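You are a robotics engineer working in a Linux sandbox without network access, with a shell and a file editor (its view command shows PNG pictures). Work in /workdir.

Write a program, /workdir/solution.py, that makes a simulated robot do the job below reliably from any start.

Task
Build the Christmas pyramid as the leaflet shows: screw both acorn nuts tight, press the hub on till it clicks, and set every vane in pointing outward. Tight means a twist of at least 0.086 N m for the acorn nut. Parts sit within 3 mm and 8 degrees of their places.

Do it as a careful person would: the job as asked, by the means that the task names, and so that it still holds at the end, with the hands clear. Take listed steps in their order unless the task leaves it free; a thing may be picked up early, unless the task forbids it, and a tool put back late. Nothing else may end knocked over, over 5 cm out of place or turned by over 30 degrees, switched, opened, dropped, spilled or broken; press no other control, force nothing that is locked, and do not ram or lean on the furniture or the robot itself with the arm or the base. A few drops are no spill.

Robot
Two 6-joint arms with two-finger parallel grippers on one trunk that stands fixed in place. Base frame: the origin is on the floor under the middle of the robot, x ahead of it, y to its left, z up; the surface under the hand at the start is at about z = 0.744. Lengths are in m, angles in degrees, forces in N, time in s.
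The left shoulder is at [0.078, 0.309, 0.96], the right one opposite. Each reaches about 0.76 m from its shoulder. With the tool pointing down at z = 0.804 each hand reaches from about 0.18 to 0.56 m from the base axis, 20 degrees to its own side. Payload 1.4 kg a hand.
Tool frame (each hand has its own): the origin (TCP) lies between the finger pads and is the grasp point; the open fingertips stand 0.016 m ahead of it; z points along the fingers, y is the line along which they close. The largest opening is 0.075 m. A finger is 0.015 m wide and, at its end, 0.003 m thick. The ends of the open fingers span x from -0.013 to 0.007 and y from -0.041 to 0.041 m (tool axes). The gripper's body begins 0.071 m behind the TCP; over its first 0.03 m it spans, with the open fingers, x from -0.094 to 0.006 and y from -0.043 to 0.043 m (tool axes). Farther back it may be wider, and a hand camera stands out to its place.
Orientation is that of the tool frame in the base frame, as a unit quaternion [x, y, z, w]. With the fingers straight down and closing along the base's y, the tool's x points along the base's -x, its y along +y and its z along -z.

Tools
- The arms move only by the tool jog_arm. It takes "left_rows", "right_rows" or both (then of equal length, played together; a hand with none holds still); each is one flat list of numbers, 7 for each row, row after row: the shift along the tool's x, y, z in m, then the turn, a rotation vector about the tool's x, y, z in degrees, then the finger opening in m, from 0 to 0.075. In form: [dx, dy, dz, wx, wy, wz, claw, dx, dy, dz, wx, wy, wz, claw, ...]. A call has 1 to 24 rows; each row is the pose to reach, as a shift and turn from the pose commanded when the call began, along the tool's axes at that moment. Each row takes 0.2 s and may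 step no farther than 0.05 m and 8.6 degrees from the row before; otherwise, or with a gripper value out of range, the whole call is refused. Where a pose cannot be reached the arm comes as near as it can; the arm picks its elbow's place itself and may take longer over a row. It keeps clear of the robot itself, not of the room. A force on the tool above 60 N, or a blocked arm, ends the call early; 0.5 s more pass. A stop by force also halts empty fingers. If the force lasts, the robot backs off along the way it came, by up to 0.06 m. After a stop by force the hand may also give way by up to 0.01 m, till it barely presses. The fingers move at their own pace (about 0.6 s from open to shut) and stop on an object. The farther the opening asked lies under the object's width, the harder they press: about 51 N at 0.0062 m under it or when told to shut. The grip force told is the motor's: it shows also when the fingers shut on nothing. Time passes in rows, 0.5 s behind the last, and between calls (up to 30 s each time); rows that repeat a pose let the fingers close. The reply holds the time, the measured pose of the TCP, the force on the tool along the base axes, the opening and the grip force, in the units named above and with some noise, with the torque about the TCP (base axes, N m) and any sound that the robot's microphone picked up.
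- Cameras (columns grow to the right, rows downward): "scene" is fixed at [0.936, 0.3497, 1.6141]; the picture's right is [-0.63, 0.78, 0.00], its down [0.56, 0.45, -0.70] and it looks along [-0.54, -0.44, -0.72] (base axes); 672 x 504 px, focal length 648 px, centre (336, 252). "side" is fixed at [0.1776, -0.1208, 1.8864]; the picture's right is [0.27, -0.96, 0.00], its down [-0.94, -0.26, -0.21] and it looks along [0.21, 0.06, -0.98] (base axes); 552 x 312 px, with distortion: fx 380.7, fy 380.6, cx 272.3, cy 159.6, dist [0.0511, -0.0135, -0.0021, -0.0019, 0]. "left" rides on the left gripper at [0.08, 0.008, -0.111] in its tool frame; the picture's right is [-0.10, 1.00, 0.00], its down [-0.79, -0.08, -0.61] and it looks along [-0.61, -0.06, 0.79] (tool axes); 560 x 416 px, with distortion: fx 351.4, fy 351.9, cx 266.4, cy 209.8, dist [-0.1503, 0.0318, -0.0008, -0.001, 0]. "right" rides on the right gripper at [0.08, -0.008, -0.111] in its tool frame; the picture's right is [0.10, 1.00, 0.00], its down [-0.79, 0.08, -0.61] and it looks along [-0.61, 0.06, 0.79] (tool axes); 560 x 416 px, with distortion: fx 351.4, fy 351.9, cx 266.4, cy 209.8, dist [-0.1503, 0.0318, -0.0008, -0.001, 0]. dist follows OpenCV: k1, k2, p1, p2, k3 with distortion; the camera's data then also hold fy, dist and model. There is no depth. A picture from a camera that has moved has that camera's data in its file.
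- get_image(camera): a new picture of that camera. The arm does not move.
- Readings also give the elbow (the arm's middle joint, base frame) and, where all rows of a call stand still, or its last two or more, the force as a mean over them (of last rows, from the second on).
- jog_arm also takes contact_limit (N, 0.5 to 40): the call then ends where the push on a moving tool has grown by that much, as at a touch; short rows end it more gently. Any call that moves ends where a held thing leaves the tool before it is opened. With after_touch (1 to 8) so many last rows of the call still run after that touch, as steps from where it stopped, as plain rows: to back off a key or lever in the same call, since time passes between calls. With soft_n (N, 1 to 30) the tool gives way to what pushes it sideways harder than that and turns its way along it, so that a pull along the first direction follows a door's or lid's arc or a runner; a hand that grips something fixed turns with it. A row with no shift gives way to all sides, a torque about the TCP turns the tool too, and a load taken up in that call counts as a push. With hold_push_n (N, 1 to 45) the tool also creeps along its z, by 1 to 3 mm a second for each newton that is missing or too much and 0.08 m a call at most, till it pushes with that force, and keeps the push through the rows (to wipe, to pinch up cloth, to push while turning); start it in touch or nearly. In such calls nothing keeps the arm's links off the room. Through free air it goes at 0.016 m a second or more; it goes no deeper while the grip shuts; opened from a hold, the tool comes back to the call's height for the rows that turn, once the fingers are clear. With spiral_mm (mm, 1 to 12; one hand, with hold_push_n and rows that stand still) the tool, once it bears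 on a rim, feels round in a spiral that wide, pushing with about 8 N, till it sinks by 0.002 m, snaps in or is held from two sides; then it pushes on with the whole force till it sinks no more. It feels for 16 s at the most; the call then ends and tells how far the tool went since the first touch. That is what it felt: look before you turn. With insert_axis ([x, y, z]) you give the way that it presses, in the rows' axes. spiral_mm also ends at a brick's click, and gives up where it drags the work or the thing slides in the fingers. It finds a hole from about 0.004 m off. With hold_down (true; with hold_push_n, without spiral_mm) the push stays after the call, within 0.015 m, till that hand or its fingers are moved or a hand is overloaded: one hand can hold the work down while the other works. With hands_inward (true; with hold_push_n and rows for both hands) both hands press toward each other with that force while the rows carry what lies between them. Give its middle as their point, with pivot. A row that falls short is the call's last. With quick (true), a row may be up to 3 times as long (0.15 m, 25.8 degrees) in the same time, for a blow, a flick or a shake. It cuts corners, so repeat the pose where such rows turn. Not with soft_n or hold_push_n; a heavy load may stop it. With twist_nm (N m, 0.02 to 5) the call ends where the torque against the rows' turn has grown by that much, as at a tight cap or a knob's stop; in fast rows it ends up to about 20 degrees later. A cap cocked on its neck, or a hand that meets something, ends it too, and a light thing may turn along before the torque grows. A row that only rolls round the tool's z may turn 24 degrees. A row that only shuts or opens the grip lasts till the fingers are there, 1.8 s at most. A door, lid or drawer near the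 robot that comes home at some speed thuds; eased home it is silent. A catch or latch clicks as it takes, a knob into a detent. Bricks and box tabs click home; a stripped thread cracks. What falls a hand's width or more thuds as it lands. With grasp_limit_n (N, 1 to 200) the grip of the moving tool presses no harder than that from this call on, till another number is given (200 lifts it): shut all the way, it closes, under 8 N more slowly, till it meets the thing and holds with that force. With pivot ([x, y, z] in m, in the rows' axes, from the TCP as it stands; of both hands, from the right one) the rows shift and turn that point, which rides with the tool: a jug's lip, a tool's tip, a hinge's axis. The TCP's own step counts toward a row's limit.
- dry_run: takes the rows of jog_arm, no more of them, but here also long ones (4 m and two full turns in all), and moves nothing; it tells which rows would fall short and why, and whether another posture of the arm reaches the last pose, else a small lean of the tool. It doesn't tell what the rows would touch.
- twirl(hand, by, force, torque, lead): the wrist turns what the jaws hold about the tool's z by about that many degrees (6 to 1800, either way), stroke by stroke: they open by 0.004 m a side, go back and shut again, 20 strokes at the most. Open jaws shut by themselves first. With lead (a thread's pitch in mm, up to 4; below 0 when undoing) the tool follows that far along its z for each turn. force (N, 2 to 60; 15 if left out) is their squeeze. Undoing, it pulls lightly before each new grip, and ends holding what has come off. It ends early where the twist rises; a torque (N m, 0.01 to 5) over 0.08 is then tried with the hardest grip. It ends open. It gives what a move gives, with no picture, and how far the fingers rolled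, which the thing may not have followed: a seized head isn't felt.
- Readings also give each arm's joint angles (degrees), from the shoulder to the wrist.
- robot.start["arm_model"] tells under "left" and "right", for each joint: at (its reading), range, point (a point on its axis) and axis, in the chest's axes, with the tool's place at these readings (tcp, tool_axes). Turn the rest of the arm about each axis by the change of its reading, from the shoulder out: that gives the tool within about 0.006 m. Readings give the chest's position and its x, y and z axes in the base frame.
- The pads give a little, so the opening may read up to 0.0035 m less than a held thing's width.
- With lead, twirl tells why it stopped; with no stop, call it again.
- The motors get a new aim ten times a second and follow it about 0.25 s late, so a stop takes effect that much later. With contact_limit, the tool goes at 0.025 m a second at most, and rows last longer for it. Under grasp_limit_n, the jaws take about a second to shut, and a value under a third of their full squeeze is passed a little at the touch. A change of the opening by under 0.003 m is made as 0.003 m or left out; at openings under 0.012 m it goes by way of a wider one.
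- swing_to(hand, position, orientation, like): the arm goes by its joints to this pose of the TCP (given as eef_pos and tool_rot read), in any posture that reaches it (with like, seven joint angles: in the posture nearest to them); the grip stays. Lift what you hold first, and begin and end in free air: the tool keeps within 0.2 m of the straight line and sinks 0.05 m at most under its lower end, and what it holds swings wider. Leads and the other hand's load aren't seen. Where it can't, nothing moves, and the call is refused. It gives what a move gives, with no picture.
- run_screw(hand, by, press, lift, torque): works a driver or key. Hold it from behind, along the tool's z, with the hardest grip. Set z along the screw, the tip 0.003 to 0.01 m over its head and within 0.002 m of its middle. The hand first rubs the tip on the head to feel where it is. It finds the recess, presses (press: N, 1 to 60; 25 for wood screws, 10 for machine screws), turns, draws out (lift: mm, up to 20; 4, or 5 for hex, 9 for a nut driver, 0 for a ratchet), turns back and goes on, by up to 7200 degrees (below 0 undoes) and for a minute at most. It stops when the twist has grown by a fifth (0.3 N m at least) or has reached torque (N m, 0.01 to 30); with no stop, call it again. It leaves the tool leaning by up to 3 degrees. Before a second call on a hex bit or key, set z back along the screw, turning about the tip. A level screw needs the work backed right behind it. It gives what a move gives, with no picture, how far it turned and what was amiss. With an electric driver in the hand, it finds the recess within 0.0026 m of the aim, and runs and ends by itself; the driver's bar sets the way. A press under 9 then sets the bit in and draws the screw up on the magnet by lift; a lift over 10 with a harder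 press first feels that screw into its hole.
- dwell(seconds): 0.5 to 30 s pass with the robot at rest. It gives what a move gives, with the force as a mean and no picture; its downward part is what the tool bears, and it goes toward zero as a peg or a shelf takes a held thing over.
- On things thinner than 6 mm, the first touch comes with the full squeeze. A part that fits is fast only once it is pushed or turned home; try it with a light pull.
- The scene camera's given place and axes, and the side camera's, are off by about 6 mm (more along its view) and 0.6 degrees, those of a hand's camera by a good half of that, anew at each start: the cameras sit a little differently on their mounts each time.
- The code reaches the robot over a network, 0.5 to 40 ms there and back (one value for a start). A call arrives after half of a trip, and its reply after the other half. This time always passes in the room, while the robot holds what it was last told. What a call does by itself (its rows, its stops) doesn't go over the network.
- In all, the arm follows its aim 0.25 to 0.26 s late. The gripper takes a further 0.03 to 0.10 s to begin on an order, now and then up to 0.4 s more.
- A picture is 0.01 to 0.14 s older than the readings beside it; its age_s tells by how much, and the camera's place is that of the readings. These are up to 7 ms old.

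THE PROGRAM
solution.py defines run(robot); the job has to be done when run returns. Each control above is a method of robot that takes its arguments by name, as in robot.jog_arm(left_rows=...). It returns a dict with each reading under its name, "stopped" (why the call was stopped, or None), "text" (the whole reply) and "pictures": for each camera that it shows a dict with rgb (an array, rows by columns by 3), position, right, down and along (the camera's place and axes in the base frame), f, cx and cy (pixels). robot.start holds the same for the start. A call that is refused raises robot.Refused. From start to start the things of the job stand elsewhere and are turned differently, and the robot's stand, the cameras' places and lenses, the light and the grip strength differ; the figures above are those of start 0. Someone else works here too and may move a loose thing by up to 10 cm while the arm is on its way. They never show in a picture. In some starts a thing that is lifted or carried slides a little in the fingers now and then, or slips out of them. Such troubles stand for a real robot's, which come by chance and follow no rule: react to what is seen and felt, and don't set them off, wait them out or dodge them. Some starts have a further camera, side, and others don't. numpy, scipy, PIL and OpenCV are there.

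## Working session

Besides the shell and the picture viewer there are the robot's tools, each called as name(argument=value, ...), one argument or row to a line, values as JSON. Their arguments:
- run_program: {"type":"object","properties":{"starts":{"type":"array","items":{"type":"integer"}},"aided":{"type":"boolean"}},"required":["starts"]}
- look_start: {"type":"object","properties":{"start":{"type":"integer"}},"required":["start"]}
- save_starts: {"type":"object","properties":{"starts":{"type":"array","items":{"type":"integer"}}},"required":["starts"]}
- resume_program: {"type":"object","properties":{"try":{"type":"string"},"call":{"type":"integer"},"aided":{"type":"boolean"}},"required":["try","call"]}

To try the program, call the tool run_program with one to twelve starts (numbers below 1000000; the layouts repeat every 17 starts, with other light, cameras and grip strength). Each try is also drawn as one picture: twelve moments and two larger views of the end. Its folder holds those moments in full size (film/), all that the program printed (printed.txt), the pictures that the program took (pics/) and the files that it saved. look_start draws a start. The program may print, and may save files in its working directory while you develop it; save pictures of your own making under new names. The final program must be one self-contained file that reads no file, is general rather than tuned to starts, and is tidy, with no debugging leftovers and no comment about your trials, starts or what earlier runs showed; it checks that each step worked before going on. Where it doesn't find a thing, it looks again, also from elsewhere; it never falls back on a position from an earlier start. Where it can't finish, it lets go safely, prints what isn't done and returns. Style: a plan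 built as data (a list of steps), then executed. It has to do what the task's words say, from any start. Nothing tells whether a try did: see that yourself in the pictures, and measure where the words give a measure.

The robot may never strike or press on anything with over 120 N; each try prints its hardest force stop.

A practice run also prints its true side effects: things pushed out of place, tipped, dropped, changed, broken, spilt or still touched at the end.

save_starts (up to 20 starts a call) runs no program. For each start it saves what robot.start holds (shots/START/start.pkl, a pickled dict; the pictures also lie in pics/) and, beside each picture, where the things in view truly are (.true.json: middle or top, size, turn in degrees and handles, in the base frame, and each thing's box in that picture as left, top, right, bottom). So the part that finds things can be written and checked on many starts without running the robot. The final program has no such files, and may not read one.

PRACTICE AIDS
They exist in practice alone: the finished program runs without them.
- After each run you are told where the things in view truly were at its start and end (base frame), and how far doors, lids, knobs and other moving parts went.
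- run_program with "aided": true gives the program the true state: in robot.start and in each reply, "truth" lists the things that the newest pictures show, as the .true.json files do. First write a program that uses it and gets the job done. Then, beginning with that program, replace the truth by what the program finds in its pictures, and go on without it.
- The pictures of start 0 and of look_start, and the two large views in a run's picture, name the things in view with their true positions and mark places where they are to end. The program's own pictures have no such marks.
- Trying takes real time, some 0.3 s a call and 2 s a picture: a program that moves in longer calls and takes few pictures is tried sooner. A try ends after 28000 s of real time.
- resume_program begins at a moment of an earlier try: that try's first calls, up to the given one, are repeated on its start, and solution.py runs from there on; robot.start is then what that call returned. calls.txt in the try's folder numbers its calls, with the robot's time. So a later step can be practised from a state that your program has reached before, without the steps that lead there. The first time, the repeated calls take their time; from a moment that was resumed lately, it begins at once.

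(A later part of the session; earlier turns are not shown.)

```bash
cd /workdir; cat src/85_handle.py src/90_job.py
```

```text
# ---------------------------------------------------------------------------
# Taking parts up, setting them in and putting them down.
# ---------------------------------------------------------------------------

# A way to hold a part: the hand, the grip, and the tool's pose in the part's frame.
Hold = namedtuple("Hold", "hand grip tool")
HOVER, LIFT, SHOVE, SHUT = 12 * MM, 28 * MM, 25 * MM, 4 * MM


def any_turn(costs, turns):
    """Hold costs if the part may be turned about its axis in so many ways (0: in all)."""
    count = costs.shape[-2]
    return np.min([np.roll(costs, k, axis=-2) for k in range(0, count, count // turns if turns else 1)], axis=0)


def fingertips_at(point):
    """Tool poses, turned and leaning in many ways, that have the lowest corner of the shut fingers at a point."""
    turns = spin(np.radians(np.arange(0, 360, 15)))[:, None] @ pose(rot(np.outer(np.arange(-49, 50, 7) * DEG, Y)) @ DOWN)
    turns = turns.reshape(-1, 4, 4)
    tips = np.where(turns[:, 2, :1] < 0, [FINGER[0, 1], 0, 15], [FINGER[0, 2], 0, 15]) * MM
    return shift(point) @ turns @ shift(-tips)


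class Handler:
    def __init__(self, bench, planner):
        self.bench, self.planner = bench, planner
        self.hold, self.origin, self.watchers = None, None, []

    # Choosing holds. Costs come by hand, pose, grip, yaw and lean.

    def costs(self, part, wheres, rise=LIFT, wanted=(True, True)):
        return np.array([self.planner.hold_costs(hand, part, wheres, rise, chosen)
                         for hand, chosen in zip(self.bench.hands, wanted)])

    def skewed(self, part):
        """The part's pose, and those that the pads may give it as they close."""
        centre = at(*part.kind.grips[0].point)
        return part.pose @ centre @ pose(rot([np.r_[skew, 0] * DEG for skew in ((0, 0), *part.kind.skews)])) @ inverse(centre)

    def start_costs(self, part, wanted=(True, True)):
        costs = self.costs(part, self.skewed(part), LIFT, wanted)
        costs[:, 1:] += 0.8
        return costs

    def seat_costs(self, part, wheres):
        """Costs of setting the part in, which are higher where the hand's camera does not see its foot."""
        feet = inverse(holds_on(part.kind)[0] @ self.bench.hands[0].eye)[..., :3, 3]
        costs = self.costs(part, wheres, part.kind.depth * MM + HOVER) + (angle_between(feet, Z) > 28 * DEG)
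        return any_turn(costs, part.kind.turns)

    def cheapest(self, part, costs):
        """The hold with the least cost, and the number of its pose."""
        hand, where, grip, yaw, lean = np.unravel_index(np.argmin(costs), costs.shape)
        return Hold(self.bench.hands[hand], part.kind.grips[grip], holds_on(part.kind)[0][grip, yaw, lean]), where

    def free_spots(self, part):
        """Level places with room for a part: near it, between the arms and before each of them."""
        bench, reach = self.bench, part.shape.radius + 8 * MM
        places = apply(bench.kit.pose, grid((-0.16, 0.12), (-0.15, 0.54), 0.015)).reshape(-1, 3)
        places[:, 2] = bench.floor(places)
        rings = bench.floor(places[:, None] + reach * spin(np.arange(12) * np.pi / 6)[:, :3, 0])
        places = places[(np.ptp(rings, axis=1) < MM) & (places[:, 2] < bench.kit.position[2] + MM)]
        crowd = np.vstack([apply(other.pose, other.dots) for other in bench.parts if other is not part]
                          + [apply(bench.kit.pose, np.array(RACK_PEGS + STAND_HOLES + BATTEN_ENDS) * MM)])
        room = norm((places[:, None] - crowd)[..., :2]).min(axis=1) - reach
        places, room, spots = places[room > 8 * MM], room[room > 8 * MM], []
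        feet = [hand.arm.foot for hand in bench.hands]
        nearest = min(feet, key=lambda foot: norm(foot - part.position))
        for anchor in [part.position, np.mean(feet, axis=0) + 0.2 * X, nearest + 0.42 * X] + [foot + 0.3 * X for foot in feet]:
            if len(places):
                spots.append(places[np.argmin(norm((places - anchor)[:, :2]) - 2 * np.minimum(room, 0.05))])
                apart = norm(places - spots[-1]) > 0.05
                places, room = places[apart], room[apart]
        return spots

    def resting_places(self, part):
        """Poses in which the part can be let go, and for each the number of the one in which it comes to rest."""
        bench, kind, yaws = self.bench, part.kind, spin(np.radians(np.arange(0, 360, 30)))
        wheres = [bench.kit.pose @ at(*place) for place in HOLDERS.get(part.name, ())]
        wheres = [hole for hole in wheres if all(norm(other.position - hole[:3, 3]) > 20 * MM for other in bench.parts)]
        turns, tipped = [] if wheres else list(yaws if kind.turns else yaws[:1]), []
        if part.tilt > 10 * DEG:
            turns += list(yaws @ pose(rot(np.r_[kind.rests[0], 0] * DEG)))
            tipped = list(yaws @ pose(rot(kind.settle * DEG * Y))) if kind.settle else []
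        rests = list(range(len(wheres)))
        for spot in self.free_spots(part):
            rests += [len(wheres) + k for k in range(len(turns))] + [len(wheres)] * len(tipped)
            wheres += [bench.landed(part.shape, shift(spot) @ turn @ shift(-part.shape.centre)) for turn in turns + tipped]
        return np.array(wheres), rests

    def stopover(self, part, ends):
        """The hold and the pose to put the part down in that begin the best way to the seat, if there is one."""
        wheres, rests = self.resting_places(part)
        if not rests:
            raise Trouble(f"there is no room to put the {part.name} down")
        level = np.abs((wheres[:, None, None, None] @ holds_on(part.kind)[0])[..., 2, 1]) < 0.01
        there, onward = any_turn(self.costs(part, wheres, wanted=(level, level)), part.kind.turns), ends
        for _ in range(3):
            stops = there + 1.5 + (there + onward).min(axis=(0, 2, 3, 4), keepdims=True)[:, rests]
            onward = np.minimum(ends, stops.min(axis=1, keepdims=True))
        costs = self.start_costs(part).min(axis=1, keepdims=True) + stops
        hold, index = self.cheapest(part, costs)
        return (hold, wheres[index]) if costs.min() < np.inf else (None, None)

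    def shove(self, part):
        """Pushes a part that cannot be gripped where it lies a little way, to where there is more room."""
        bench, planner, options = self.bench, self.planner, []
        dots, corners = apply(part.pose, part.dots), apply(part.pose, part.shape.corners) - part.middle
        others = [thing for thing in bench.things if thing is not part]
        for way in spin(np.arange(12) * np.pi / 6)[:, :3, 0]:
            track = dots + 3 * MM * Z + np.linspace(0.3, 1, 4)[:, None, None] * SHOVE * way
            onward = self.costs(part, [bench.landed(part.shape, shift(SHOVE * way) @ part.pose)]).min()
            if onward == np.inf or planner.gaps_to(others, track, 0.0).min() < 0:
                continue
            point = part.middle + way * (np.min(corners @ way) - 7 * MM)
            point[2] = max(point[2] - 3 * MM, bench.floor(point) + 3 * MM)
            tools, stroke = fingertips_at(point), shift((SHOVE + 3 * MM) * way)
            for hand in bench.hands:
                costs = planner.costs(hand, tools, SHUT)
                for stage in (shift(LIFT * Z), stroke):
                    costs[costs < np.inf] += planner.costs(hand, stage @ tools[costs < np.inf], SHUT, part)
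                options.append((onward + costs.min() / 3, hand, tools[np.argmin(costs)], stroke))
        cost, hand, tool, stroke = min(options, key=lambda option: option[0], default=[np.inf] * 4)
        part.sure = False
        if cost == np.inf:
            raise Trouble(f"the {part.name} cannot be taken where it lies")
        hand.opening = SHUT
        planner.go(hand, shift(LIFT * Z) @ tool)
        bench.look(hand)
        hand.glide(shift(LIFT * Z) @ tool, tool, stroke @ tool, shift(LIFT * Z) @ stroke @ tool, step=3 * MM)
        part.come_loose()
        part.local = stroke @ part.local

    # Gripping and letting go.

    def reach_for(self, part, hold):
        """Brings the open fingers before a part, and gives the view from there, as a list."""
        hold.hand.opening = hold.grip.opening * MM
        self.planner.go(hold.hand, part.pose @ hold.tool @ at(0, 0, -hold.grip.back))
        return [self.bench.look(hold.hand)]

    def close_on(self, part, hold, squeeze):
        hand, tool = hold.hand, part.pose @ hold.tool
        self.hold, self.origin, self.watchers = hold, part.pose, [hand]
        hand.glide(tool @ at(0, 0, -hold.grip.back), tool @ at(0, 0, -6), free=True)
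        hand.glide(tool, step=2 * MM)
        self.squeeze(part, squeeze)

    def squeeze(self, part, force):
        hand, grip, _ = self.hold
        hand.jaws(0, force)
        if abs(hand.width / MM - grip.width + 1) > 2.2 + 0.06 * grip.width:
            if part.seat is None or part.kind.twist:
                part.come_loose()
            raise Trouble(f"the {part.name} is not between the fingers")

    def pick(self, part, hold, trust):
        """Lifts a loose part. The more trust there is in its place, the poorer its outline may match."""
        hand, before, cov = hold.hand, part.local, part.cov
        wanted = [(each is hand) & np.all(holds_on(part.kind)[0] == hold.tool, axis=(-2, -1)) for each in self.bench.hands]
        skewed = self.skewed(part)[self.cheapest(part, self.start_costs(part, wanted))[1]]
        across, hold = hold.tool[:3, 1], hold._replace(tool=inverse(part.pose) @ skewed @ hold.tool)
        views = self.reach_for(part, hold)
        fit = self.bench.measure(part, views, cov + spread((2.5, 2.5, 0.3), (0.2, 0.2, 2 * bool(part.kind.folds))))
        if fit.count < 15:
            part.local = before
        elif fit.quality < 0.5 - trust:
            part.local, part.cov, part.sure = before, cov, False
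            raise Trouble(f"the {part.name} is not where it was")
        self.close_on(part, hold, part.kind.squeeze)
        part.fix_to(hand.tool)
        hand.held, part.sure = part, False
        centre = apply(part.local, np.array(hold.grip.point) * MM)
        squared = pose(tilt_onto(part.local[:3, :3] @ across, Y), centre * [1, 0, 1])
        part.local = squared @ shift(-centre) @ part.local
        hand.glide(shift(LIFT * Z) @ hand.pose)

    def let_go(self):
        (hand, grip, _), self.hold = self.hold, None
        if hand.held is not None:
            hand.held.fix_to(None)
            hand.held = None
        hand.jaws(grip.opening * MM)
        hand.anchor()
        hand.glide(hand.pose @ at(0, 0, -grip.back), step=6 * MM)
        self.bench.jolt()

    # Carrying and setting in.

    def carry(self, wheres, rise):
        """Brings the held part above the handiest of these poses. Gives that pose's number."""
        hand, grip, _ = self.hold
        part, count = hand.held, hand.held.kind.turns or 48
        wheres = np.array(wheres)[:, None] @ spin(2 * np.pi * np.arange(count) / count)
        tools = wheres.reshape(-1, 4, 4) @ inverse(part.local)
        above = shift(rise * Z) @ tools
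        seated = self.planner.costs(hand, tools, grip.opening * MM, least=-2.5 * MM)
        costs = seated + 8 * tools[:, 2, 1] ** 2 + 0.3 * norm(difference(above, hand.pose)[:, 3:])
        for stage in (above, tools @ at(0, 0, -grip.back)):
            alive = costs < np.inf
            costs[alive] += self.planner.costs(hand, stage[alive], grip.opening * MM, least=-2.5 * MM)
        for turned in range(1, int(part.kind.twist / 360 * count) + 1):
            costs += np.minimum(np.roll(seated.reshape(-1, count), turned, axis=1).ravel(), 5) / 8
        if costs.min() == np.inf:
            raise Trouble(f"the {part.name} cannot be set down as it is held")
        self.planner.go(hand, above[np.argmin(costs)])
        return np.argmin(costs) // count

    def watch(self, tool):
        """Has the other hand look on from the side, for a hand's own camera is a poor judge of distance."""
        hand, grip, _ = self.hold
        helper, self.watchers = self.bench.other(hand), [hand]
        vantage = self.planner.vantage(hand, np.array([tool, tool @ at(0, 0, -grip.back)]))
        if vantage is not None:
            helper.opening, self.watchers = OPEN, [helper, hand]
            with contextlib.suppress(Trouble):
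                self.planner.travel(helper, vantage)

    def sight(self, host):
        """Finds where the host is, and how the held part sits in the fingers, where it may have slid."""
        part, views, found = self.hold.hand.held, self.bench.looks(self.watchers), []
        before, carried = part.local, lever(part.local[:3, 3] - PAD)
        for cov, tries in ((spread((1.5, 0.5, 1.5), (1.5, 3, 1)), 40), (spread((5, 0.8, 5), (3, 14, 4)), 200)):
            part.local = before
            fit = self.bench.measure(part, views, carried @ cov @ carried.T, tries)
            found.append((fit.evidence - 0.03 * len(found) * fit.count, part.local))
        _, part.local = max(found + [(0, before)], key=lambda entry: entry[0])
        self.bench.follow(host, views)

    def poise(self, tool):
        """Comes down to a pose, again and again, till the held part is well in line."""
        hand = self.hold.hand
        for attempt in range(7):
            hand.glide(shift(4 * MM * Z) @ tool, tool, step=2 * MM, free=True)
            miss = hand.held.position - (tool @ hand.held.local)[:3, 3]
            if norm(miss[:2]) < (0.5 + 0.1 * attempt) * MM:
                break

    def lower(self, tool):
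        """Lowers the held part bit by bit, feeling round where it catches. Tells whether it got down."""
        hand, kind = self.hold.hand, self.hold.hand.held.kind
        heights = np.linspace(kind.depth - 4.5, -2, int(kind.depth / 8) + 1) if kind.depth > 8 else [-2]
        self.bench.jolt()
        for height in np.array(heights) * MM:
            hand.glide(shift(height * Z) @ tool, step=1.5 * MM)
            for radius in (1.2 * MM, 2.4 * MM, None):
                if hand.pose[2, 3] - tool[2, 3] < max(height, 0) + 2.5 * MM:
                    break
                if radius is None:
                    return False
                circle = radius * spin(np.arange(9) * np.pi / 4)[:, :3, 0]
                hand.glide(*shift(np.vstack([circle, np.zeros(3)]) + height * Z) @ tool, step=1.5 * MM)
        hand.press(-kind.push * Z)
        return True

    def insert(self, seats):
        """Sets the held part into one of these seats, and keeps hold of it."""
        hand, part = self.hold.hand, self.hold.hand.held
        rise, seat = part.kind.depth * MM + HOVER, None
        for attempt in range(8):
            if seat is None:
                seat = seats[self.carry([seat.pose for seat in seats], rise)]
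                self.watch(part.home(seat) @ inverse(part.local))
            self.sight(seat.parent)
            tool = part.home(seat) @ inverse(part.local)
            way = difference(shift(rise * Z) @ tool, hand.pose)
            if norm(way[:3]) > 12 * MM or norm(way[3:]) > 10 * DEG:
< truncated lines 270-312 >
...her(hand))
        tools = swung(hand.pose, hand.held.position, np.linspace(0, angle, int(abs(angle) / (5 * DEG)) + 2)[1:])
        free = np.maximum.accumulate(self.planner.costs(hand, tools, grip.opening * MM, least=-2.5 * MM)) < np.inf
        if free.any():
            hand.follow(hand.solve(tools[free])[0], twist_nm=torque)


# ---------------------------------------------------------------------------
# The job: the leaflet as a list of steps, and how each kind of step is done.
# ---------------------------------------------------------------------------

# A step: what is done, to which kind of part, and the part that takes it with the seats it has for it.
Step = namedtuple("Step", "action name host seats", defaults=(None, ()))


def make_plan():
    recesses = [at(side * RECESS_SPAN, 0, DISC_TOP - RECESS_DEPTH) for side in (-1, 1)]
    sockets = [spin(k * np.pi / 3) @ at(SOCKET_SPAN, 0, HUB_TOP - PEG) for k in range(6)]
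    return [
        Step("set in", "carousel", "base", [at(0, 0, WASHER_TOP)]),
        Step("set in", "spruce", "carousel", recesses),
        Step("set in", "angel", "carousel", recesses),
        *[Step("set in", "tea light", "base", [at(x, y, BASE_TOP - CUP_DEPTH)]) for x, y in CUPS],
        *[Step("set in", "pillar", "base", [at(0, side * PILLAR_SPAN, BASE_TOP - TENON)]) for side in (-1, 1)],
        Step("check", "pyramid"),
        Step("set in", "beam", "base", [at(0, 0, BEAM_SEAT) @ spin(turn) for turn in (0, np.pi)]),
        *[Step("set in", "nut", "pillar", [at(0, 0, NUT_SEAT + THREAD_LENGTH)]), Step("screw tight", "nut")] * 2,
        Step("set in", "hub", "carousel", [at(0, 0, SPINDLE_TOP - HUB_BORE)]),
        Step("press home", "hub"),
        *[Step("set in", "vane", "hub", sockets)] * 6,
        Step("check", "pyramid"),
    ]


class Job:
    ATTEMPTS = 6
    EASY, HARD = 4.0, 5.0
    RUNNING_TORQUE, TIGHT_READING = 0.05, 0.165

    def __init__(self, robot, plan):
        self.plan, self.results = plan, {}
        self.bench = Bench(robot)
        self.planner = Planner(self.bench)
        self.finder = Finder(self.bench, self.planner)
        self.handler = Handler(self.bench, self.planner)

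    def undone(self):
        """The numbers of the steps that are not done, or whose parts have come loose since."""
        return [number for number in range(len(self.plan))
                if number not in self.results or not all(part.seat for part in self.results[number])]

    def carry_out(self):
        """Works through the plan. Each action gives the parts that it has seen to, or raises Trouble."""
        actions = {"set in": self.set_in, "screw tight": self.screw_tight, "press home": self.press_home,
                   "check": self.check}
        attempts = Counter()
        while self.undone() and attempts[self.undone()[0]] < self.ATTEMPTS:
            number = self.undone()[0]
            step = self.plan[number]
            try:
                self.handler.give_back()
                self.results[number] = actions[step.action](step, attempts[number])
            except Trouble as trouble:
                print(f"{step.action} {step.name}: {trouble}")
            attempts[number] += 1

    def withdraw(self):
        """Lets go of everything and takes the hands clear."""
        with contextlib.suppress(Trouble):
            self.handler.give_back()
        for hand in sorted(self.bench.hands, key=lambda each: -norm(each.pose[:3, 3] - self.bench.base.position)):
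            try:
                self.planner.park(hand)
            except Trouble:
                hand.glide(shift(0.05 * Z) @ hand.pose)

    def check(self, step, attempt):
        """Looks the pyramid over from both sides, for parts that have been knocked out of their seats."""
        bench, views = self.bench, []
        parts = [part for part in bench.parts if part.seat and part.name in ("spruce", "angel", "tea light", "vane")]
        middle = np.mean([part.middle for part in parts], axis=0)
        for hand in bench.hands:
            views += self.finder.view_of(middle, 0.36, 35, 0, [hand])
        for name in ROTOR:
            for host in bench.built(name):
                bench.follow(host, views)
        for part in parts:
            if not bench.still_there(part, views, 0.42):
                part.come_loose()
                raise Trouble(f"a {part.name} is not seen in its seat")
        return parts

    def take_stock(self, name):
        """Makes sure of every loose part whose place is in doubt, and that one of this kind is at hand."""
        bench = self.bench
        for _ in range(12):
            doubtful = [part for part in bench.parts if not (part.sure or part.seat)]
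            if not doubtful:
                break
            views = self.finder.inspect(doubtful[0])
            if bench.missing(doubtful[0].name):
                self.finder.search(views)
        if not bench.loose(name):
            self.finder.search([])
        if not bench.loose(name):
            raise Trouble(f"no {name} is to be seen")

    # Setting a part in.

    def free_seats(self, step):
        seats = [Node(local, parent=host) for host in self.bench.built(step.host) for local in step.seats]
        taken = [part.seat.position for part in self.bench.parts if part.seat]
        return [seat for seat in seats if all(norm(seat.position - other) > 9 * MM for other in taken)]

    def set_in(self, step, attempt):
        bench, handler, seats = self.bench, self.handler, self.free_seats(step)
        for _ in range(6):
            self.take_stock(step.name)
            for part, seat in itertools.product(bench.loose(step.name), seats):
                if part.sits_in(seat):
                    part.build_in(seat)
                    return [part]
            part = self.take(step.name, seats, 0.1 * attempt)
            if part:
                break
        else:
            raise Trouble(f"the {step.name} cannot be brought to its seat")
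        seat = handler.insert(seats)
        if part.kind.twist:
            handler.wind(-part.kind.twist * DEG, 2 * self.RUNNING_TORQUE)
        handler.let_go()
        part.build_in(seat)
        views = bench.looks(handler.watchers)
        bench.follow(seat.parent, views)
        if not bench.still_there(part, views, 0.48):
            part.come_loose()
            raise Trouble(f"the {part.name} is not seen in its seat")
        return [part]

    def take(self, name, seats, trust):
        """Picks up a part in a hold that serves a seat. Failing that, makes one move toward such a hold."""
        handler, host, starts = self.handler, seats[0].parent, []
        parts = sorted(self.bench.loose(name), key=lambda part: norm(part.position[:2]))
        ends = handler.seat_costs(parts[0], [seat.pose for seat in seats]).min(axis=1, keepdims=True)
        for part in parts:
            starts.append(handler.start_costs(part).min(axis=1, keepdims=True))
            if (starts[-1] + ends).min() < self.EASY:
                break
        starts = np.concatenate(starts, axis=1)
        cost, (hold, index) = (starts + ends).min(), handler.cheapest(parts[0], starts + ends)
        if cost > self.HARD and host.name in ROTOR:
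            angles = np.radians(np.arange(-180, 180, 30))
            ends = np.concatenate([handler.seat_costs(parts[0], [seats[0].pose]) for _ in self.rotor_at(angles)], axis=1)
            bearings = np.array([heading(seat.local[:3, 3]) for seat in seats])
            turns = np.array([min(wrapped(angle + bearings[0] - bearings), key=abs) for angle in angles])
            costs = (starts.min(axis=1, keepdims=True) + ends).min(axis=(0, 2, 3, 4)) + 0.3 * np.abs(turns)
            if costs.min() < cost - 1:
                return self.turn_rotor(turns[np.argmin(costs)], host)
        if cost < np.inf:
            handler.pick(parts[index], hold, trust)
            return parts[index]
        part = parts[handler.cheapest(parts[0], starts)[1]]
        hold, where = handler.stopover(part, ends.min(axis=1, keepdims=True))
        if hold is None:
            return handler.shove(part)
        handler.pick(part, hold, trust)
        return handler.put_down(where)

    def rotor_at(self, angles):
        """Pictures the carousel, with all that rides on it, turned by each of these angles."""
        carousel = self.bench.built("carousel")[0]
        before = carousel.local
        for angle in angles:
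            carousel.local = before @ spin(angle)
            yield angle
        carousel.local = before

    def turn_rotor(self, angle, host):
        """Turns the carousel by this angle, or a good share of it, holding any part that rides on it."""
        handler, carousel = self.handler, self.bench.built("carousel")[0]
        for turn in (angle, angle / 2, angle / 4):
            options = []
            for part in [part for part in self.bench.parts if part.rides_on(host)]:
                costs, samples = np.zeros(2), np.linspace(0, turn, int(abs(turn) / (35 * DEG)) + 2)
                for _ in self.rotor_at(samples):
                    costs = np.maximum(handler.costs(part, [part.pose], 0, costs < np.inf).T, costs.T).T
                options.append((part, costs))
            part, costs = min(options, key=lambda option: option[1].min())
            if costs.min() < np.inf:
                break
        else:
            raise Trouble("the carousel cannot be turned")
        hold = handler.cheapest(part, costs)[0]
        self.bench.follow(host, handler.reach_for(part, hold))
        handler.close_on(part, hold, 15)
        angles = turn * np.sin(np.linspace(0, np.pi / 2, int(abs(turn) / (4 * DEG)) + 4)[1:]) ** 2
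        hold.hand.glide(*[part.pose @ hold.tool for _ in self.rotor_at(angles)], step=15 * MM)
        carousel.local = carousel.local @ spin(turn)
        handler.let_go()
        self.bench.follow(host, [self.bench.look(hold.hand)])

    # Screwing a nut down.

    def turning_hold(self, nut):
        """A hold from which the hand can turn far clockwise, and how far."""
        costs = self.handler.costs(nut, [nut.pose], 0)
        worst = np.maximum.accumulate(np.concatenate([np.roll(costs, k, axis=3) for k in range(14)], axis=1), axis=1)
        spans = np.radians(nut.kind.yaws[:14])
        worst += 12 / np.maximum(spans, 1e-3)[:, None, None, None]
        if worst.min() > 100:
            raise Trouble("no hand can turn the nut")
        hold, index = self.handler.cheapest(nut, worst)
        return hold, spans[index]

    def screw_tight(self, step, attempt):
        bench, handler = self.bench, self.handler
        nut = min(bench.built(step.name), key=lambda part: part.fast)
        hold, span = self.turning_hold(nut)
        hand, torque = hold.hand, self.RUNNING_TORQUE

        def postures(start, end, step):
            angles = np.linspace(start, end, int(abs(end - start) / (step * DEG)) + 2)[1:]
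            return hand.solve(nut.pose @ spin(-angles) @ hold.tool)[0]

        def turned():
            return wrapped(-heading((inverse(nut.pose) @ hand.pose @ inverse(hold.tool))[:3, 0]) - span / 2) + span / 2

        bench.follow(nut, handler.reach_for(nut, hold))
        handler.close_on(nut, hold, 14)
        for stroke in range(int(10 * 2 * np.pi / span)):
            ran_free = hand.follow(postures(0, span, 8), twist_nm=torque)
            hand.jaws(hold.grip.width * MM + 12 * MM)
            hand.anchor()
            nut.local[2, 3] = max(nut.local[2, 3] - THREAD_PITCH * MM * turned() / (2 * np.pi), NUT_SEAT * MM)
            nut.seat.local = shift(nut.local[2, 3] * Z)
            hand.follow(postures(turned(), 0, 8))
            if stroke % 3 == 0 or not ran_free:
                bench.jolt()
                bench.follow(nut, [bench.look(hand)])
            hand.glide(nut.pose @ hold.tool)
            handler.squeeze(nut, 280 * torque if ran_free else 35)
            if not ran_free:
                if self.twist(hand, postures(0, min(span, 50 * DEG), 2)):
                    handler.let_go()
                    nut.fast = True
                    return [nut]
                torque = min(torque + 0.015, 0.1)
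        raise Trouble("the nut does not get tight")

    def twist(self, hand, postures):
        """Turns on through these postures till the torque shows that the nut is tight."""
        readings = [0.0, 0.0]
        for joints in postures:
            hand.follow([joints])
            readings.append(hand.torque[2])
            if np.mean(readings[-3:]) > self.TIGHT_READING:
                return True
        return False

    # Pressing the hub on.

    def press_home(self, step, attempt):
        hub = self.bench.built(step.name)[0]
        if not any(hand.clicked for hand in self.bench.hands):
            self.press_on(hub)
        hub.local, hub.seat.local = (at(0, 0, -CLICK_TRAVEL) @ local for local in (hub.local, hub.seat.local))
        return [hub]

    def press_on(self, hub):
        """Presses on the middle of the hub with the fingertips, harder and harder, till it is heard to catch."""
        bench, options, tools = self.bench, [], fingertips_at(apply(hub.pose, HUB_TOP * MM * Z))
        for hand in bench.hands:
            costs = sum(self.planner.costs(hand, shift(up * Z) @ tools, SHUT, hub) for up in (0, LIFT)) / 2
            for k in np.argsort(costs)[:min(np.sum(costs < np.inf), 80)]:
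                give = norm(hand.strain(hand.solve(tools[k])[0], -40 * Z)[3:])
                options.append((costs[k] + give / (5 * DEG), k, hand))
        if not options:
            raise Trouble("no hand reaches the hub")
        _, k, hand = min(options, key=lambda option: option[0])
        hand.opening = SHUT
        self.planner.go(hand, shift(LIFT * Z) @ tools[k])
        bench.follow(hub, [bench.look(hand)])
        top = apply(hub.pose, HUB_TOP * MM * Z)
        tool = fingertips_at(top)[k]
        hand.glide(shift(15 * MM * Z) @ tool, shift(-2 * MM * Z) @ tool, step=2 * MM)
        for force in (8, 14, 20, 25, 30, 35, 40, 44, 48):
            hand.press(-force * Z, np.cross(top - apply(tool, PAD), -force * Z), rows=1)
            if hand.clicked or norm(hand.pose[:3, 3] - tool[:3, 3]) > 14 * MM:
                break
        for force in (8, 0):
            hand.press(-force * Z, rows=1)
        hand.glide(shift(LIFT * Z) @ hand.pose)
        bench.jolt()
        views = [bench.look(hand)]
        bench.follow(hub, views)
        if not hand.clicked:
            if not bench.still_there(hub, views, 0.42):
                hub.come_loose()
            raise Trouble("the hub was not heard to click")


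def run(robot):
    job = Job(robot, make_plan())
    try:
        job.finder.survey()
        job.carry_out()
    except (Trouble, robot.Refused) as trouble:
        print(f"Stopped: {trouble}.")
    job.withdraw()
    undone = [f"{job.plan[number].action} {job.plan[number].name}" for number in job.undone()]
    print("Not done: " + ", ".join(undone) if undone else "The pyramid is built.")
```

```bash
cd /workdir; sed -n 255,316p src/85_handle.py; cat src/70_plan.py src/30_arm.py
```

```text
        hand.press(-kind.push * Z)
        return True

    def insert(self, seats):
        """Sets the held part into one of these seats, and keeps hold of it."""
        hand, part = self.hold.hand, self.hold.hand.held
        rise, seat = part.kind.depth * MM + HOVER, None
        for attempt in range(8):
            if seat is None:
                seat = seats[self.carry([seat.pose for seat in seats], rise)]
                self.watch(part.home(seat) @ inverse(part.local))
            self.sight(seat.parent)
            tool = part.home(seat) @ inverse(part.local)
            way = difference(shift(rise * Z) @ tool, hand.pose)
            if norm(way[:3]) > 12 * MM or norm(way[3:]) > 10 * DEG:
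                seat = None
                continue
            tool = shift(RANDOM.normal(size=3) * [1, 1, 0] * min(0.2 * attempt, 1) * MM) @ tool
            self.poise(shift((part.kind.depth + 4.5) * MM * Z) @ tool)
            if self.lower(tool):
                self.sight(seat.parent)
                if part.sits_in(seat, min(part.kind.depth / 2, 4)):
                    return seat
            hand.glide(shift(rise * Z) @ tool, step=3 * MM)
        raise Trouble(f"the {part.name} does not go in")

    def put_down(self, where):
        hand, part, kit = self.hold.hand, self.hold.hand.held, self.bench.kit
        place = Node(inverse(kit.pose) @ where, parent=kit)
        if part.name in HOLDERS and where[2, 2] > 0.99:
            self.insert([place])
            part.sure = True
        else:
            self.carry([where], LIFT)
            self.watchers = [hand]
            self.sight(kit)
            tool = part.home(place) @ inverse(part.local)
            hand.glide(shift(16 * MM * Z) @ tool, shift(-MM * Z) @ tool, step=2.5 * MM)
        self.let_go()
        part.local, part.cov = part.home(place), spread(1, 1)

    def give_back(self):
        """Frees the fingers. What they hold goes back where it came from: by sight, or else the way it came."""
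        if self.hold and self.hold.hand.held:
            with contextlib.suppress(Trouble):
                self.put_down(self.origin)
        if self.hold and self.hold.hand.held:
            tool = self.origin @ self.hold.tool
            self.planner.go(self.hold.hand, shift(LIFT * Z) @ tool)
            self.hold.hand.glide(shift(2 * MM * Z) @ tool, step=2.5 * MM)
        if self.hold:
            self.let_go()

    def wind(self, angle, torque):
        """Turns the held part on its seat, as far toward this angle as the hand is free."""
        hand, grip, _ = self.hold
        self.watchers = [hand]
        self.planner.park(self.bench.other(hand))
        tools = swung(hand.pose, hand.held.position, np.linspace(0, angle, int(abs(angle) / (5 * DEG)) + 2)[1:])
        free = np.maximum.accumulate(self.planner.costs(hand, tools, grip.opening * MM, least=-2.5 * MM)) < np.inf
        if free.any():
            hand.follow(hand.solve(tools[free])[0], twist_nm=torque)


# ---------------------------------------------------------------------------
# Planning: clear postures, and clear ways between them.
# ---------------------------------------------------------------------------

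LEANS = np.unique(np.outer((-1, 1), np.r_[0:43:7, 46:63:4, 68:170:8]))


@functools.lru_cache(maxsize=None)
def holds_on(kind):
    """Tool poses in a part's frame by grip, yaw and lean, and their costs: infinite where the hand fouls the part."""
    turns = spin(np.radians(kind.yaws))[:, None] @ pose(rot(np.outer(-LEANS * DEG, Y)) @ DOWN)
    tools, costs = [], []
    for grip in kind.grips:
        tools.append(at(*grip.point) @ turns @ shift(-PAD))
        balls, clear = gripper_balls(grip.width * MM), True
        for solid in kind.shape.solids:
            gripped = solid.distance(np.array([grip.point]) * MM)[0] < 0
            chosen = balls[:len(PALM_BALLS)] if gripped else balls
            centres = apply(tools[-1], chosen[:, :3])
            gaps = solid.distance(centres.reshape(-1, 3)).reshape(centres.shape[:-1]) - chosen[:, 3]
            clear &= gaps.min(axis=-1) > 1.5 * MM
        costs.append(np.where(clear, grip.cost, np.inf))
    return np.array(tools), np.array(costs)


class Planner:
    MARGIN = 14 * MM

    def __init__(self, bench):
        self.bench = bench

    def gaps_to(self, nodes, centres, radii):
        """How far balls are from these nodes, up to the margin."""
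        points, radii = centres.reshape(-1, 3), np.broadcast_to(radii, centres.shape[:-1]).ravel()
        gaps = np.full(len(points), self.MARGIN)
        low, high = points.T - (radii + self.MARGIN), points.T + (radii + self.MARGIN)
        low, high = np.ascontiguousarray(low), np.ascontiguousarray(high)
        least, most = low.min(axis=1), high.max(axis=1)
        for node in nodes:
            where = node.pose
            corners = apply(where, node.shape.corners)
            start, end = corners.min(axis=0), corners.max(axis=0)
            if np.any(start > most) or np.any(end < least):
                continue
            near = np.flatnonzero(np.all((low < end[:, None]) & (high > start[:, None]), axis=0))
            for chosen in (near[radii[near] < 8 * MM], near[radii[near] >= 8 * MM]):
                if len(chosen):
                    distance = node.shape.distance(apply(inverse(where), points[chosen]), self.MARGIN + radii[chosen].max())
                    gaps[chosen] = np.minimum(gaps[chosen], distance - radii[chosen])
        return gaps.reshape(centres.shape[:-1])

    def gaps(self, hand, joints, width, other_arm, skip=None, load=None):
        """Centres of the hand's balls in a stack of postures, and their gaps."""
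        bench = self.bench
        centres, radii, own = hand.balls(joints, width)
        if load is not None:
            centres = np.concatenate([centres, apply(hand.tool_at(joints) @ load.local, load.dots)], axis=1)
            radii = np.r_[radii, np.full(len(load.dots), 1.5 * MM)]
        things = [node for node in bench.things + [bench.table] if not (node.rides_on(hand.tool) or node is skip)]
        gaps = self.gaps_to(things, centres, radii)
        some = (radii > 12 * MM) | (np.arange(len(radii)) % 6 == 0)
        gaps[:, some] = np.minimum(gaps[:, some], self.gaps_to(other_arm, centres[:, some], radii[some] + 0.03))
        gaps[:, :own.shape[1]] = np.minimum(gaps[:, :own.shape[1]], own)
        return centres, gaps

    def costs(self, hand, tools, width, skip=None, least=0.0, other_arm=None):
        """How awkward tool poses are: near the arm's limits or near things. Infinite where they are not to be had."""
        costs, other_arm = np.full(len(tools), np.inf), other_arm or self.bench.other(hand).parked_nodes
        near = np.flatnonzero(hand.solve(tools, rounds=0)[1] > -8 * DEG) if len(tools) else ()
        for first in range(0, len(near), 200):
            joints, room = hand.solve(tools[near[first:first + 200]], rounds=2)
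            reached = (room > 2.5 * DEG) & (joints[:, 2] < 160 * DEG)
            if reached.any():
                joints, room = joints[reached], room[reached]
                gaps = self.gaps(hand, joints, width, other_arm, skip)[1]
                tight, bulky = gaps.min(axis=1), gaps[:, :len(PALM_BALLS)].min(axis=1)
                cost = (2 * np.exp(-room / (6 * DEG)) + np.exp((joints[:, 2] / DEG - 150) / 10)
                        + 1.5 * np.exp(-np.abs(tight - least) / (2 * MM)) + 2 * np.exp(-np.maximum(bulky, 0) / (5 * MM)))
                costs[near[first:first + 200][reached]] = np.where(tight >= least, cost, np.inf)
        return costs

    def hold_costs(self, hand, part, wheres, rise, wanted=True):
        """Costs by pose, grip, yaw and lean of coming in to the part, gripping it and lifting it by rise."""
        local, costs = holds_on(part.kind)
        tools = np.array(wheres)[:, None, None, None] @ local
        slant = np.abs(tools[..., 2, 1])
        costs = costs + 0.8 * angle_between(tools[..., :3, 2], -Z) ** 2 + 8 * slant ** 2
        costs[~((tools[..., 2, 2] < 0.1) & (slant < 0.42) & wanted)] = np.inf
        for k, grip in enumerate(part.kind.grips):
            for up, back, width in ((0, 0, grip.opening), (rise, 0, grip.width), (0, grip.back, grip.opening),
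                                    (0, grip.back / 2, grip.opening), (0, 0, grip.width)):
                alive = costs[:, k] < np.inf
                stage = shift(up * Z) @ tools[:, k][alive] @ at(0, 0, -back)
                costs[:, k][alive] += self.costs(hand, stage, width * MM, part) / 2
        return costs

    def stations(self, hand, joints):
        """Postures above the given one, some drawn in toward the arm's foot or pushed away from it."""
        tool = hand.tool_at(joints)
        inward = unit((hand.arm.foot - tool[:3, 3]) * [1, 1, 0])
        offsets = [up * Z + back * inward for up in (0.0, 0.025, 0.06, 0.11, 0.17, 0.25) for back in (-0.05, 0, 0.05, 0.13)]
        found, room = hand.solve(shift(np.array(offsets)) @ tool)
        return found[room > 3 * DEG]

    def route(self, hand, goal):
        """Corners of a short way in joint space that keeps the margin, save near its two ends."""
        ends, other = np.array([hand.joints, goal]), self.bench.other(hand)
        width, other_arm = max(hand.width, hand.opening), other.nodes(other.joints)
        end_centres, end_gaps = self.gaps(hand, ends, width, other_arm, load=hand.held)

        def spare(postures):
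            centres, gaps = self.gaps(hand, postures, width, other_arm, load=hand.held)
            ways = [norm(centres - end) for end in end_centres]
            needs = [gap.min() / 2 + gap / 2 - 2 * MM + 0.12 * way for gap, way in zip(end_gaps, ways)]
            lows = [end[:, 2].min() - 8 * MM + 0.5 * way for end, way in zip(end_centres, ways)]
            over = centres[..., 2] - np.minimum(np.minimum(*lows), self.bench.kit.position[2] + 60 * MM)
            return np.minimum(gaps - np.minimum(np.minimum(*needs), self.MARGIN - MM), over).min(axis=1)

        def snag(a, b):
            postures = np.linspace(a, b, int(norm((b - a) * hand.LEVERS) / 0.009) + 4)
            for sample in (postures[2::5], postures):
                spares = spare(sample)
                if spares.min() < 0:
                    return sample[np.argmin(spares)]
            return None

        if snag(*ends) is None:
            return ends
        nodes = np.vstack([self.stations(hand, joints) for joints in (ends[0], ends[1], ends.mean(axis=0))])
        for _ in range(3):
            nodes = np.vstack([ends, nodes[spare(nodes) >= 0]]) if len(nodes) else ends
            way = self.shortest(nodes * hand.LEVERS, lambda a, b: snag(nodes[a], nodes[b]), hand.LEVERS)
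            if way:
                return nodes[way]
            scatter = nodes[RANDOM.integers(len(nodes), size=150)] + RANDOM.normal(size=(150, 6)) * 0.05 / hand.LEVERS
            nodes = np.vstack([nodes[2:], np.clip(scatter, *(hand.arm.limits + [8 * DEG, -16 * DEG]).T)])
        return None

    @staticmethod
    def shortest(points, snag, scale):
        """The shortest way from point 0 to point 1. Legs are checked only once a way would use them."""
        legs = points - points[:, None]
        squares = norm(legs) ** 2 + 1e-9
        lengths, checked = norm(legs) + 0.03, set()
        for _ in range(90):
            distances, before = dijkstra(lengths, indices=0, return_predecessors=True)
            if distances[1] == np.inf:
                break
            way = [1]
            while way[0] != 0:
                way.insert(0, before[way[0]])
            for a, b in set(zip(way, way[1:])) - checked:
                found = snag(a, b)
                if found is not None:
                    offsets = found * scale - points[:, None]
                    share = np.clip(np.sum(offsets * legs, axis=2) / squares, 0, 1)
                    lengths += 0.1 * np.exp(-(norm(offsets - share[..., None] * legs) / 0.04) ** 2)
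                    lengths[a, b] = lengths[b, a] = np.inf
                    break
                checked.add((a, b))
            else:
                return way
        return None

    def travel(self, hand, tool):
        """Takes the hand through free air to a pose."""
        goal, room = hand.solve(tool)
        if room < DEG:
            raise Trouble(f"out of reach for the {hand.side} hand")
        hand.anchor()
        corners, path = self.route(hand, goal), []
        if corners is None:
            hand.glide(shift(0.05 * Z) @ hand.pose, step=8 * MM)
            corners = self.route(hand, goal)
        if corners is None:
            raise Trouble(f"no clear way for the {hand.side} hand")
        for a, b in zip(corners, corners[1:]):
            count = int(max(norm((b - a) * hand.LEVERS) / 0.024, norm(b - a) / (5 * DEG))) + 2
            path += [a + (b - a) * np.sin(np.pi / 2 * (k + 1) / count) ** 2 for k in range(count)]
        if not hand.follow(path + [goal], free=True) and norm((goal - hand.joints) * hand.LEVERS) > 0.02:
            raise Trouble(f"the {hand.side} hand was stopped on its way")

    @staticmethod
    def eyes(hand, target, distance):
        """Camera poses round a target, and for each its share of the distance, its steepness and its swing."""
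        options = np.array(list(itertools.product((1, 1.25, 1.6), range(15, 91, 10), range(-100, 101, 20))), float)
        pitch, yaw = options[:, 1] * DEG, heading(target - hand.arm.foot) + options[:, 2] * DEG
        along = np.c_[np.cos(pitch) * np.cos(yaw), np.cos(pitch) * np.sin(yaw), -np.sin(pitch)]
        right = np.c_[-np.sin(yaw), np.cos(yaw), 0 * yaw]
        axes = np.stack([right, np.cross(along, right), along], axis=-1)
        return pose(axes @ rot(-8 * DEG * X), target - along * distance * options[:, :1]), options.T

    def handiest(self, hand, eyes, misses, other_arm=None):
        """The tool pose for the best of these camera poses, and its cost."""
        tools = eyes @ inverse(hand.eye)
        for chosen in np.array_split(np.argsort(misses), 5):
            costs = misses[chosen] + self.costs(hand, tools[chosen], OPEN, None, self.MARGIN - MM, other_arm)
            if costs.min() < np.inf:
                return tools[chosen[np.argmin(costs)]], costs.min()
        return None, np.inf

    def viewpoint(self, hand, target, distance, steep, swing):
        """Where a hand sees the target, about this steeply and this far round from its arm's side."""
        eyes, (shares, steeps, swings) = self.eyes(hand, target, distance)
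        return self.handiest(hand, eyes, 4 * (shares - 1) + ((steeps - steep) / 20) ** 2 + ((swings - swing) / 30) ** 2)

    def vantage(self, worker, tools):
        """Where the other hand sees a held part across the worker's own line of sight, clear of these tool poses."""
        helper, part = self.bench.other(worker), worker.held
        target = (part.position + part.middle) / 2 - 10 * MM * Z
        eyes, (shares, steeps, _) = self.eyes(helper, target, 0.24 + 0.5 * part.shape.radius)
        places = eyes[:, :3, 3]
        probes = apply(part.pose, np.vstack([part.dots[::len(part.dots) // 6 + 1], np.outer((0, -5, -10), Z) * MM]))
        blockers = worker.nodes(worker.joints) + [thing for thing in self.bench.things if thing is not part]
        hidden = np.zeros((len(probes), len(places)), bool)
        for node, (k, probe) in itertools.product(blockers, enumerate(probes)):
            hidden[k] |= node.shape.blocks(*(apply(inverse(node.pose), p) for p in (probe, places)), 0)
        along = unit(target - places) @ unit(target - worker.camera.position)
        misses = 3 * (shares - 1) + ((steeps - 28) / 20) ** 2 + 6 * along ** 4 + 6 * hidden.mean(axis=0)
        other_arm = [node for joints in (worker.joints, *worker.solve(tools)[0]) for node in worker.nodes(joints)]
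        return self.handiest(helper, eyes, misses, other_arm)[0]

    def park(self, hand):
        if norm(difference(hand.pose, hand.berth) * np.repeat([1, 0.1], 3)) > 0.04:
            self.travel(hand, hand.berth)

    def go(self, hand, tool):
        """Gets the other arm out of the way, then travels."""
        self.park(self.bench.other(hand))
        self.travel(hand, tool)


# ---------------------------------------------------------------------------
# The arm: a turning foot, three joints in one plane, and a two-joint wrist.
# ---------------------------------------------------------------------------

class Arm:
    """Forward and inverse kinematics from robot.start["arm_model"]."""

    def __init__(self, start, side):
        model, self.side = start["arm_model"][side], side
        chest = pose(np.array(start["chest axes"]).T, start["chest position"])
        self.moving = [k for k, (low, high) in enumerate(model["range"]) if high > low]
        self.at = np.radians(model["at"])[self.moving]
        self.limits = np.radians(model["range"])[self.moving]
        self.points = apply(chest, np.array(model["point"])[self.moving])
        self.axes = unit(np.array(model["axis"])[self.moving] @ chest[:3, :3].T)
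        self.crosses = [np.cross(np.eye(3), axis) for axis in self.axes]
        self.tool = chest @ pose(Rotation.from_matrix(np.array(model["tool_axes"]).T).as_matrix(), model["tcp"])
        self.foot = self.points[0]
        wrist = self.points[5] + self.axes[5] * (self.axes[5] @ (self.points[4] - self.points[5]))
        self.wrist = apply(inverse(self.tool), wrist)
        outward = np.cross(self.axes[1], Z)
        self.bearing = heading(outward)
        chain = np.vstack([self.points[1:4], wrist]) - self.foot
        flat = chain @ outward + 1j * chain[:, 2]
        self.shoulder, self.links = flat[0], np.diff(flat)
        bulge = flat[1] + self.links[1] * 0.238 * np.exp(76j * DEG)
        self.bones = [(0, self.foot), (1, self.points[1]), (2, self.points[2]),
                      (2, self.foot + bulge.real * outward + bulge.imag * Z), (3, self.points[3]), (3, wrist),
                      (3, wrist + 0.072 * self.axes[4] * np.sign(self.axes[4] @ outward))]
        self.limits[2, 0] = self.at[2] + np.angle(self.links[1] / self.links[0]) + 8 * DEG

    def frames(self, joints):
        """How each link has moved from the model's posture."""
        moved, result = np.eye(4), []
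        for k in range(6):
            angle, cross = (joints[..., k] - self.at[k])[..., None, None], self.crosses[k]
            turn = np.eye(3) + np.sin(angle) * cross + (1 - np.cos(angle)) * (cross @ cross)
            moved = moved @ pose(turn, self.points[k] - turn @ self.points[k])
            result.append(moved)
        return result

    def forward(self, joints):
        return self.frames(joints)[-1] @ self.tool

    def skeleton(self, joints):
        """Foot, shoulder, elbow, both ends of the forearm, the wrist's centre and the motor that juts out from it."""
        frames = self.frames(joints)
        return np.stack([apply(frames[link], point) for link, point in self.bones], axis=-2)

    def jacobian(self, joints):
        frames = self.frames(joints)
        axes = np.array([frame[:3, :3] @ axis for frame, axis in zip(frames, self.axes)])
        points = np.array([apply(frame, point) for frame, point in zip(frames, self.points)])
        return np.hstack([np.cross(axes, (frames[5] @ self.tool)[:3, 3] - points), axes]).T

    def solve(self, tools):
        """Joint angles for tool poses, and the angle left to the nearest limit (below 0: out of reach)."""
        wrist = apply(tools, self.wrist) - self.foot
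        outward = unit(wrist * [1, 1, 0])
        across = np.cross(Z, outward)
        ahead = tools[..., :3, 2]
        last = np.sum(ahead * outward, axis=-1) + 1j * ahead[..., 2]
        last = last / np.maximum(np.abs(last), 1e-9) * abs(self.links[2])
        span = np.sum(wrist * outward, axis=-1) + 1j * wrist[..., 2] - last - self.shoulder
        upper, fore = np.abs(self.links[:2])
        cosine = (np.abs(span) ** 2 - upper ** 2 - fore ** 2) / (2 * upper * fore)
        bend = np.exp(-1j * np.arccos(np.clip(cosine, -1, 1)))
        first = span / (upper + fore * bend)
        pitch = [-np.angle(now / then) for now, then in zip((first, first * bend, last), self.links)]
        sway = np.arcsin(np.clip(np.sum(ahead * across, axis=-1), -1, 1)) - np.arcsin(self.tool[:3, 2] @ self.axes[1])
        sway = sway * np.sign(np.cross(self.axes[4], self.tool[:3, 2]) @ self.axes[1])
        turn = wrapped(heading(outward) - self.bearing) * self.axes[0, 2]
        joints = self.at + np.stack([turn, pitch[0], pitch[1] - pitch[0], pitch[2] - pitch[1], sway, 0 * sway], axis=-1)
        rest = inverse(self.forward(joints)) @ tools
        roll = heading(rest[..., :3, 0]) * np.sign(self.axes[5] @ self.tool[:3, 2])
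        joints[..., 5] = wrapped(joints[..., 5] + roll)
        room = np.minimum(joints - self.limits[:, 0], self.limits[:, 1] - joints).min(axis=-1)
        return joints, np.where(cosine > 1, np.minimum(room, 0) + 1 - cosine, room)

    def read(self, reply):
        """Joint angles, from their own coarse readings and the finer reading of the tool's place."""
        joints = np.radians(reply[self.side + "_joint angles"])[self.moving]
        tool = pose(Rotation.from_quat(reply[self.side + "_tool_rot"]).as_matrix(), reply[self.side + "_eef_pos"])
        slope = self.jacobian(joints)
        mixed = slope @ slope.T + spread(0.08, 0.07) / (0.035 * DEG) ** 2
        return joints + slope.T @ np.linalg.solve(mixed, difference(tool, self.forward(joints)))
```

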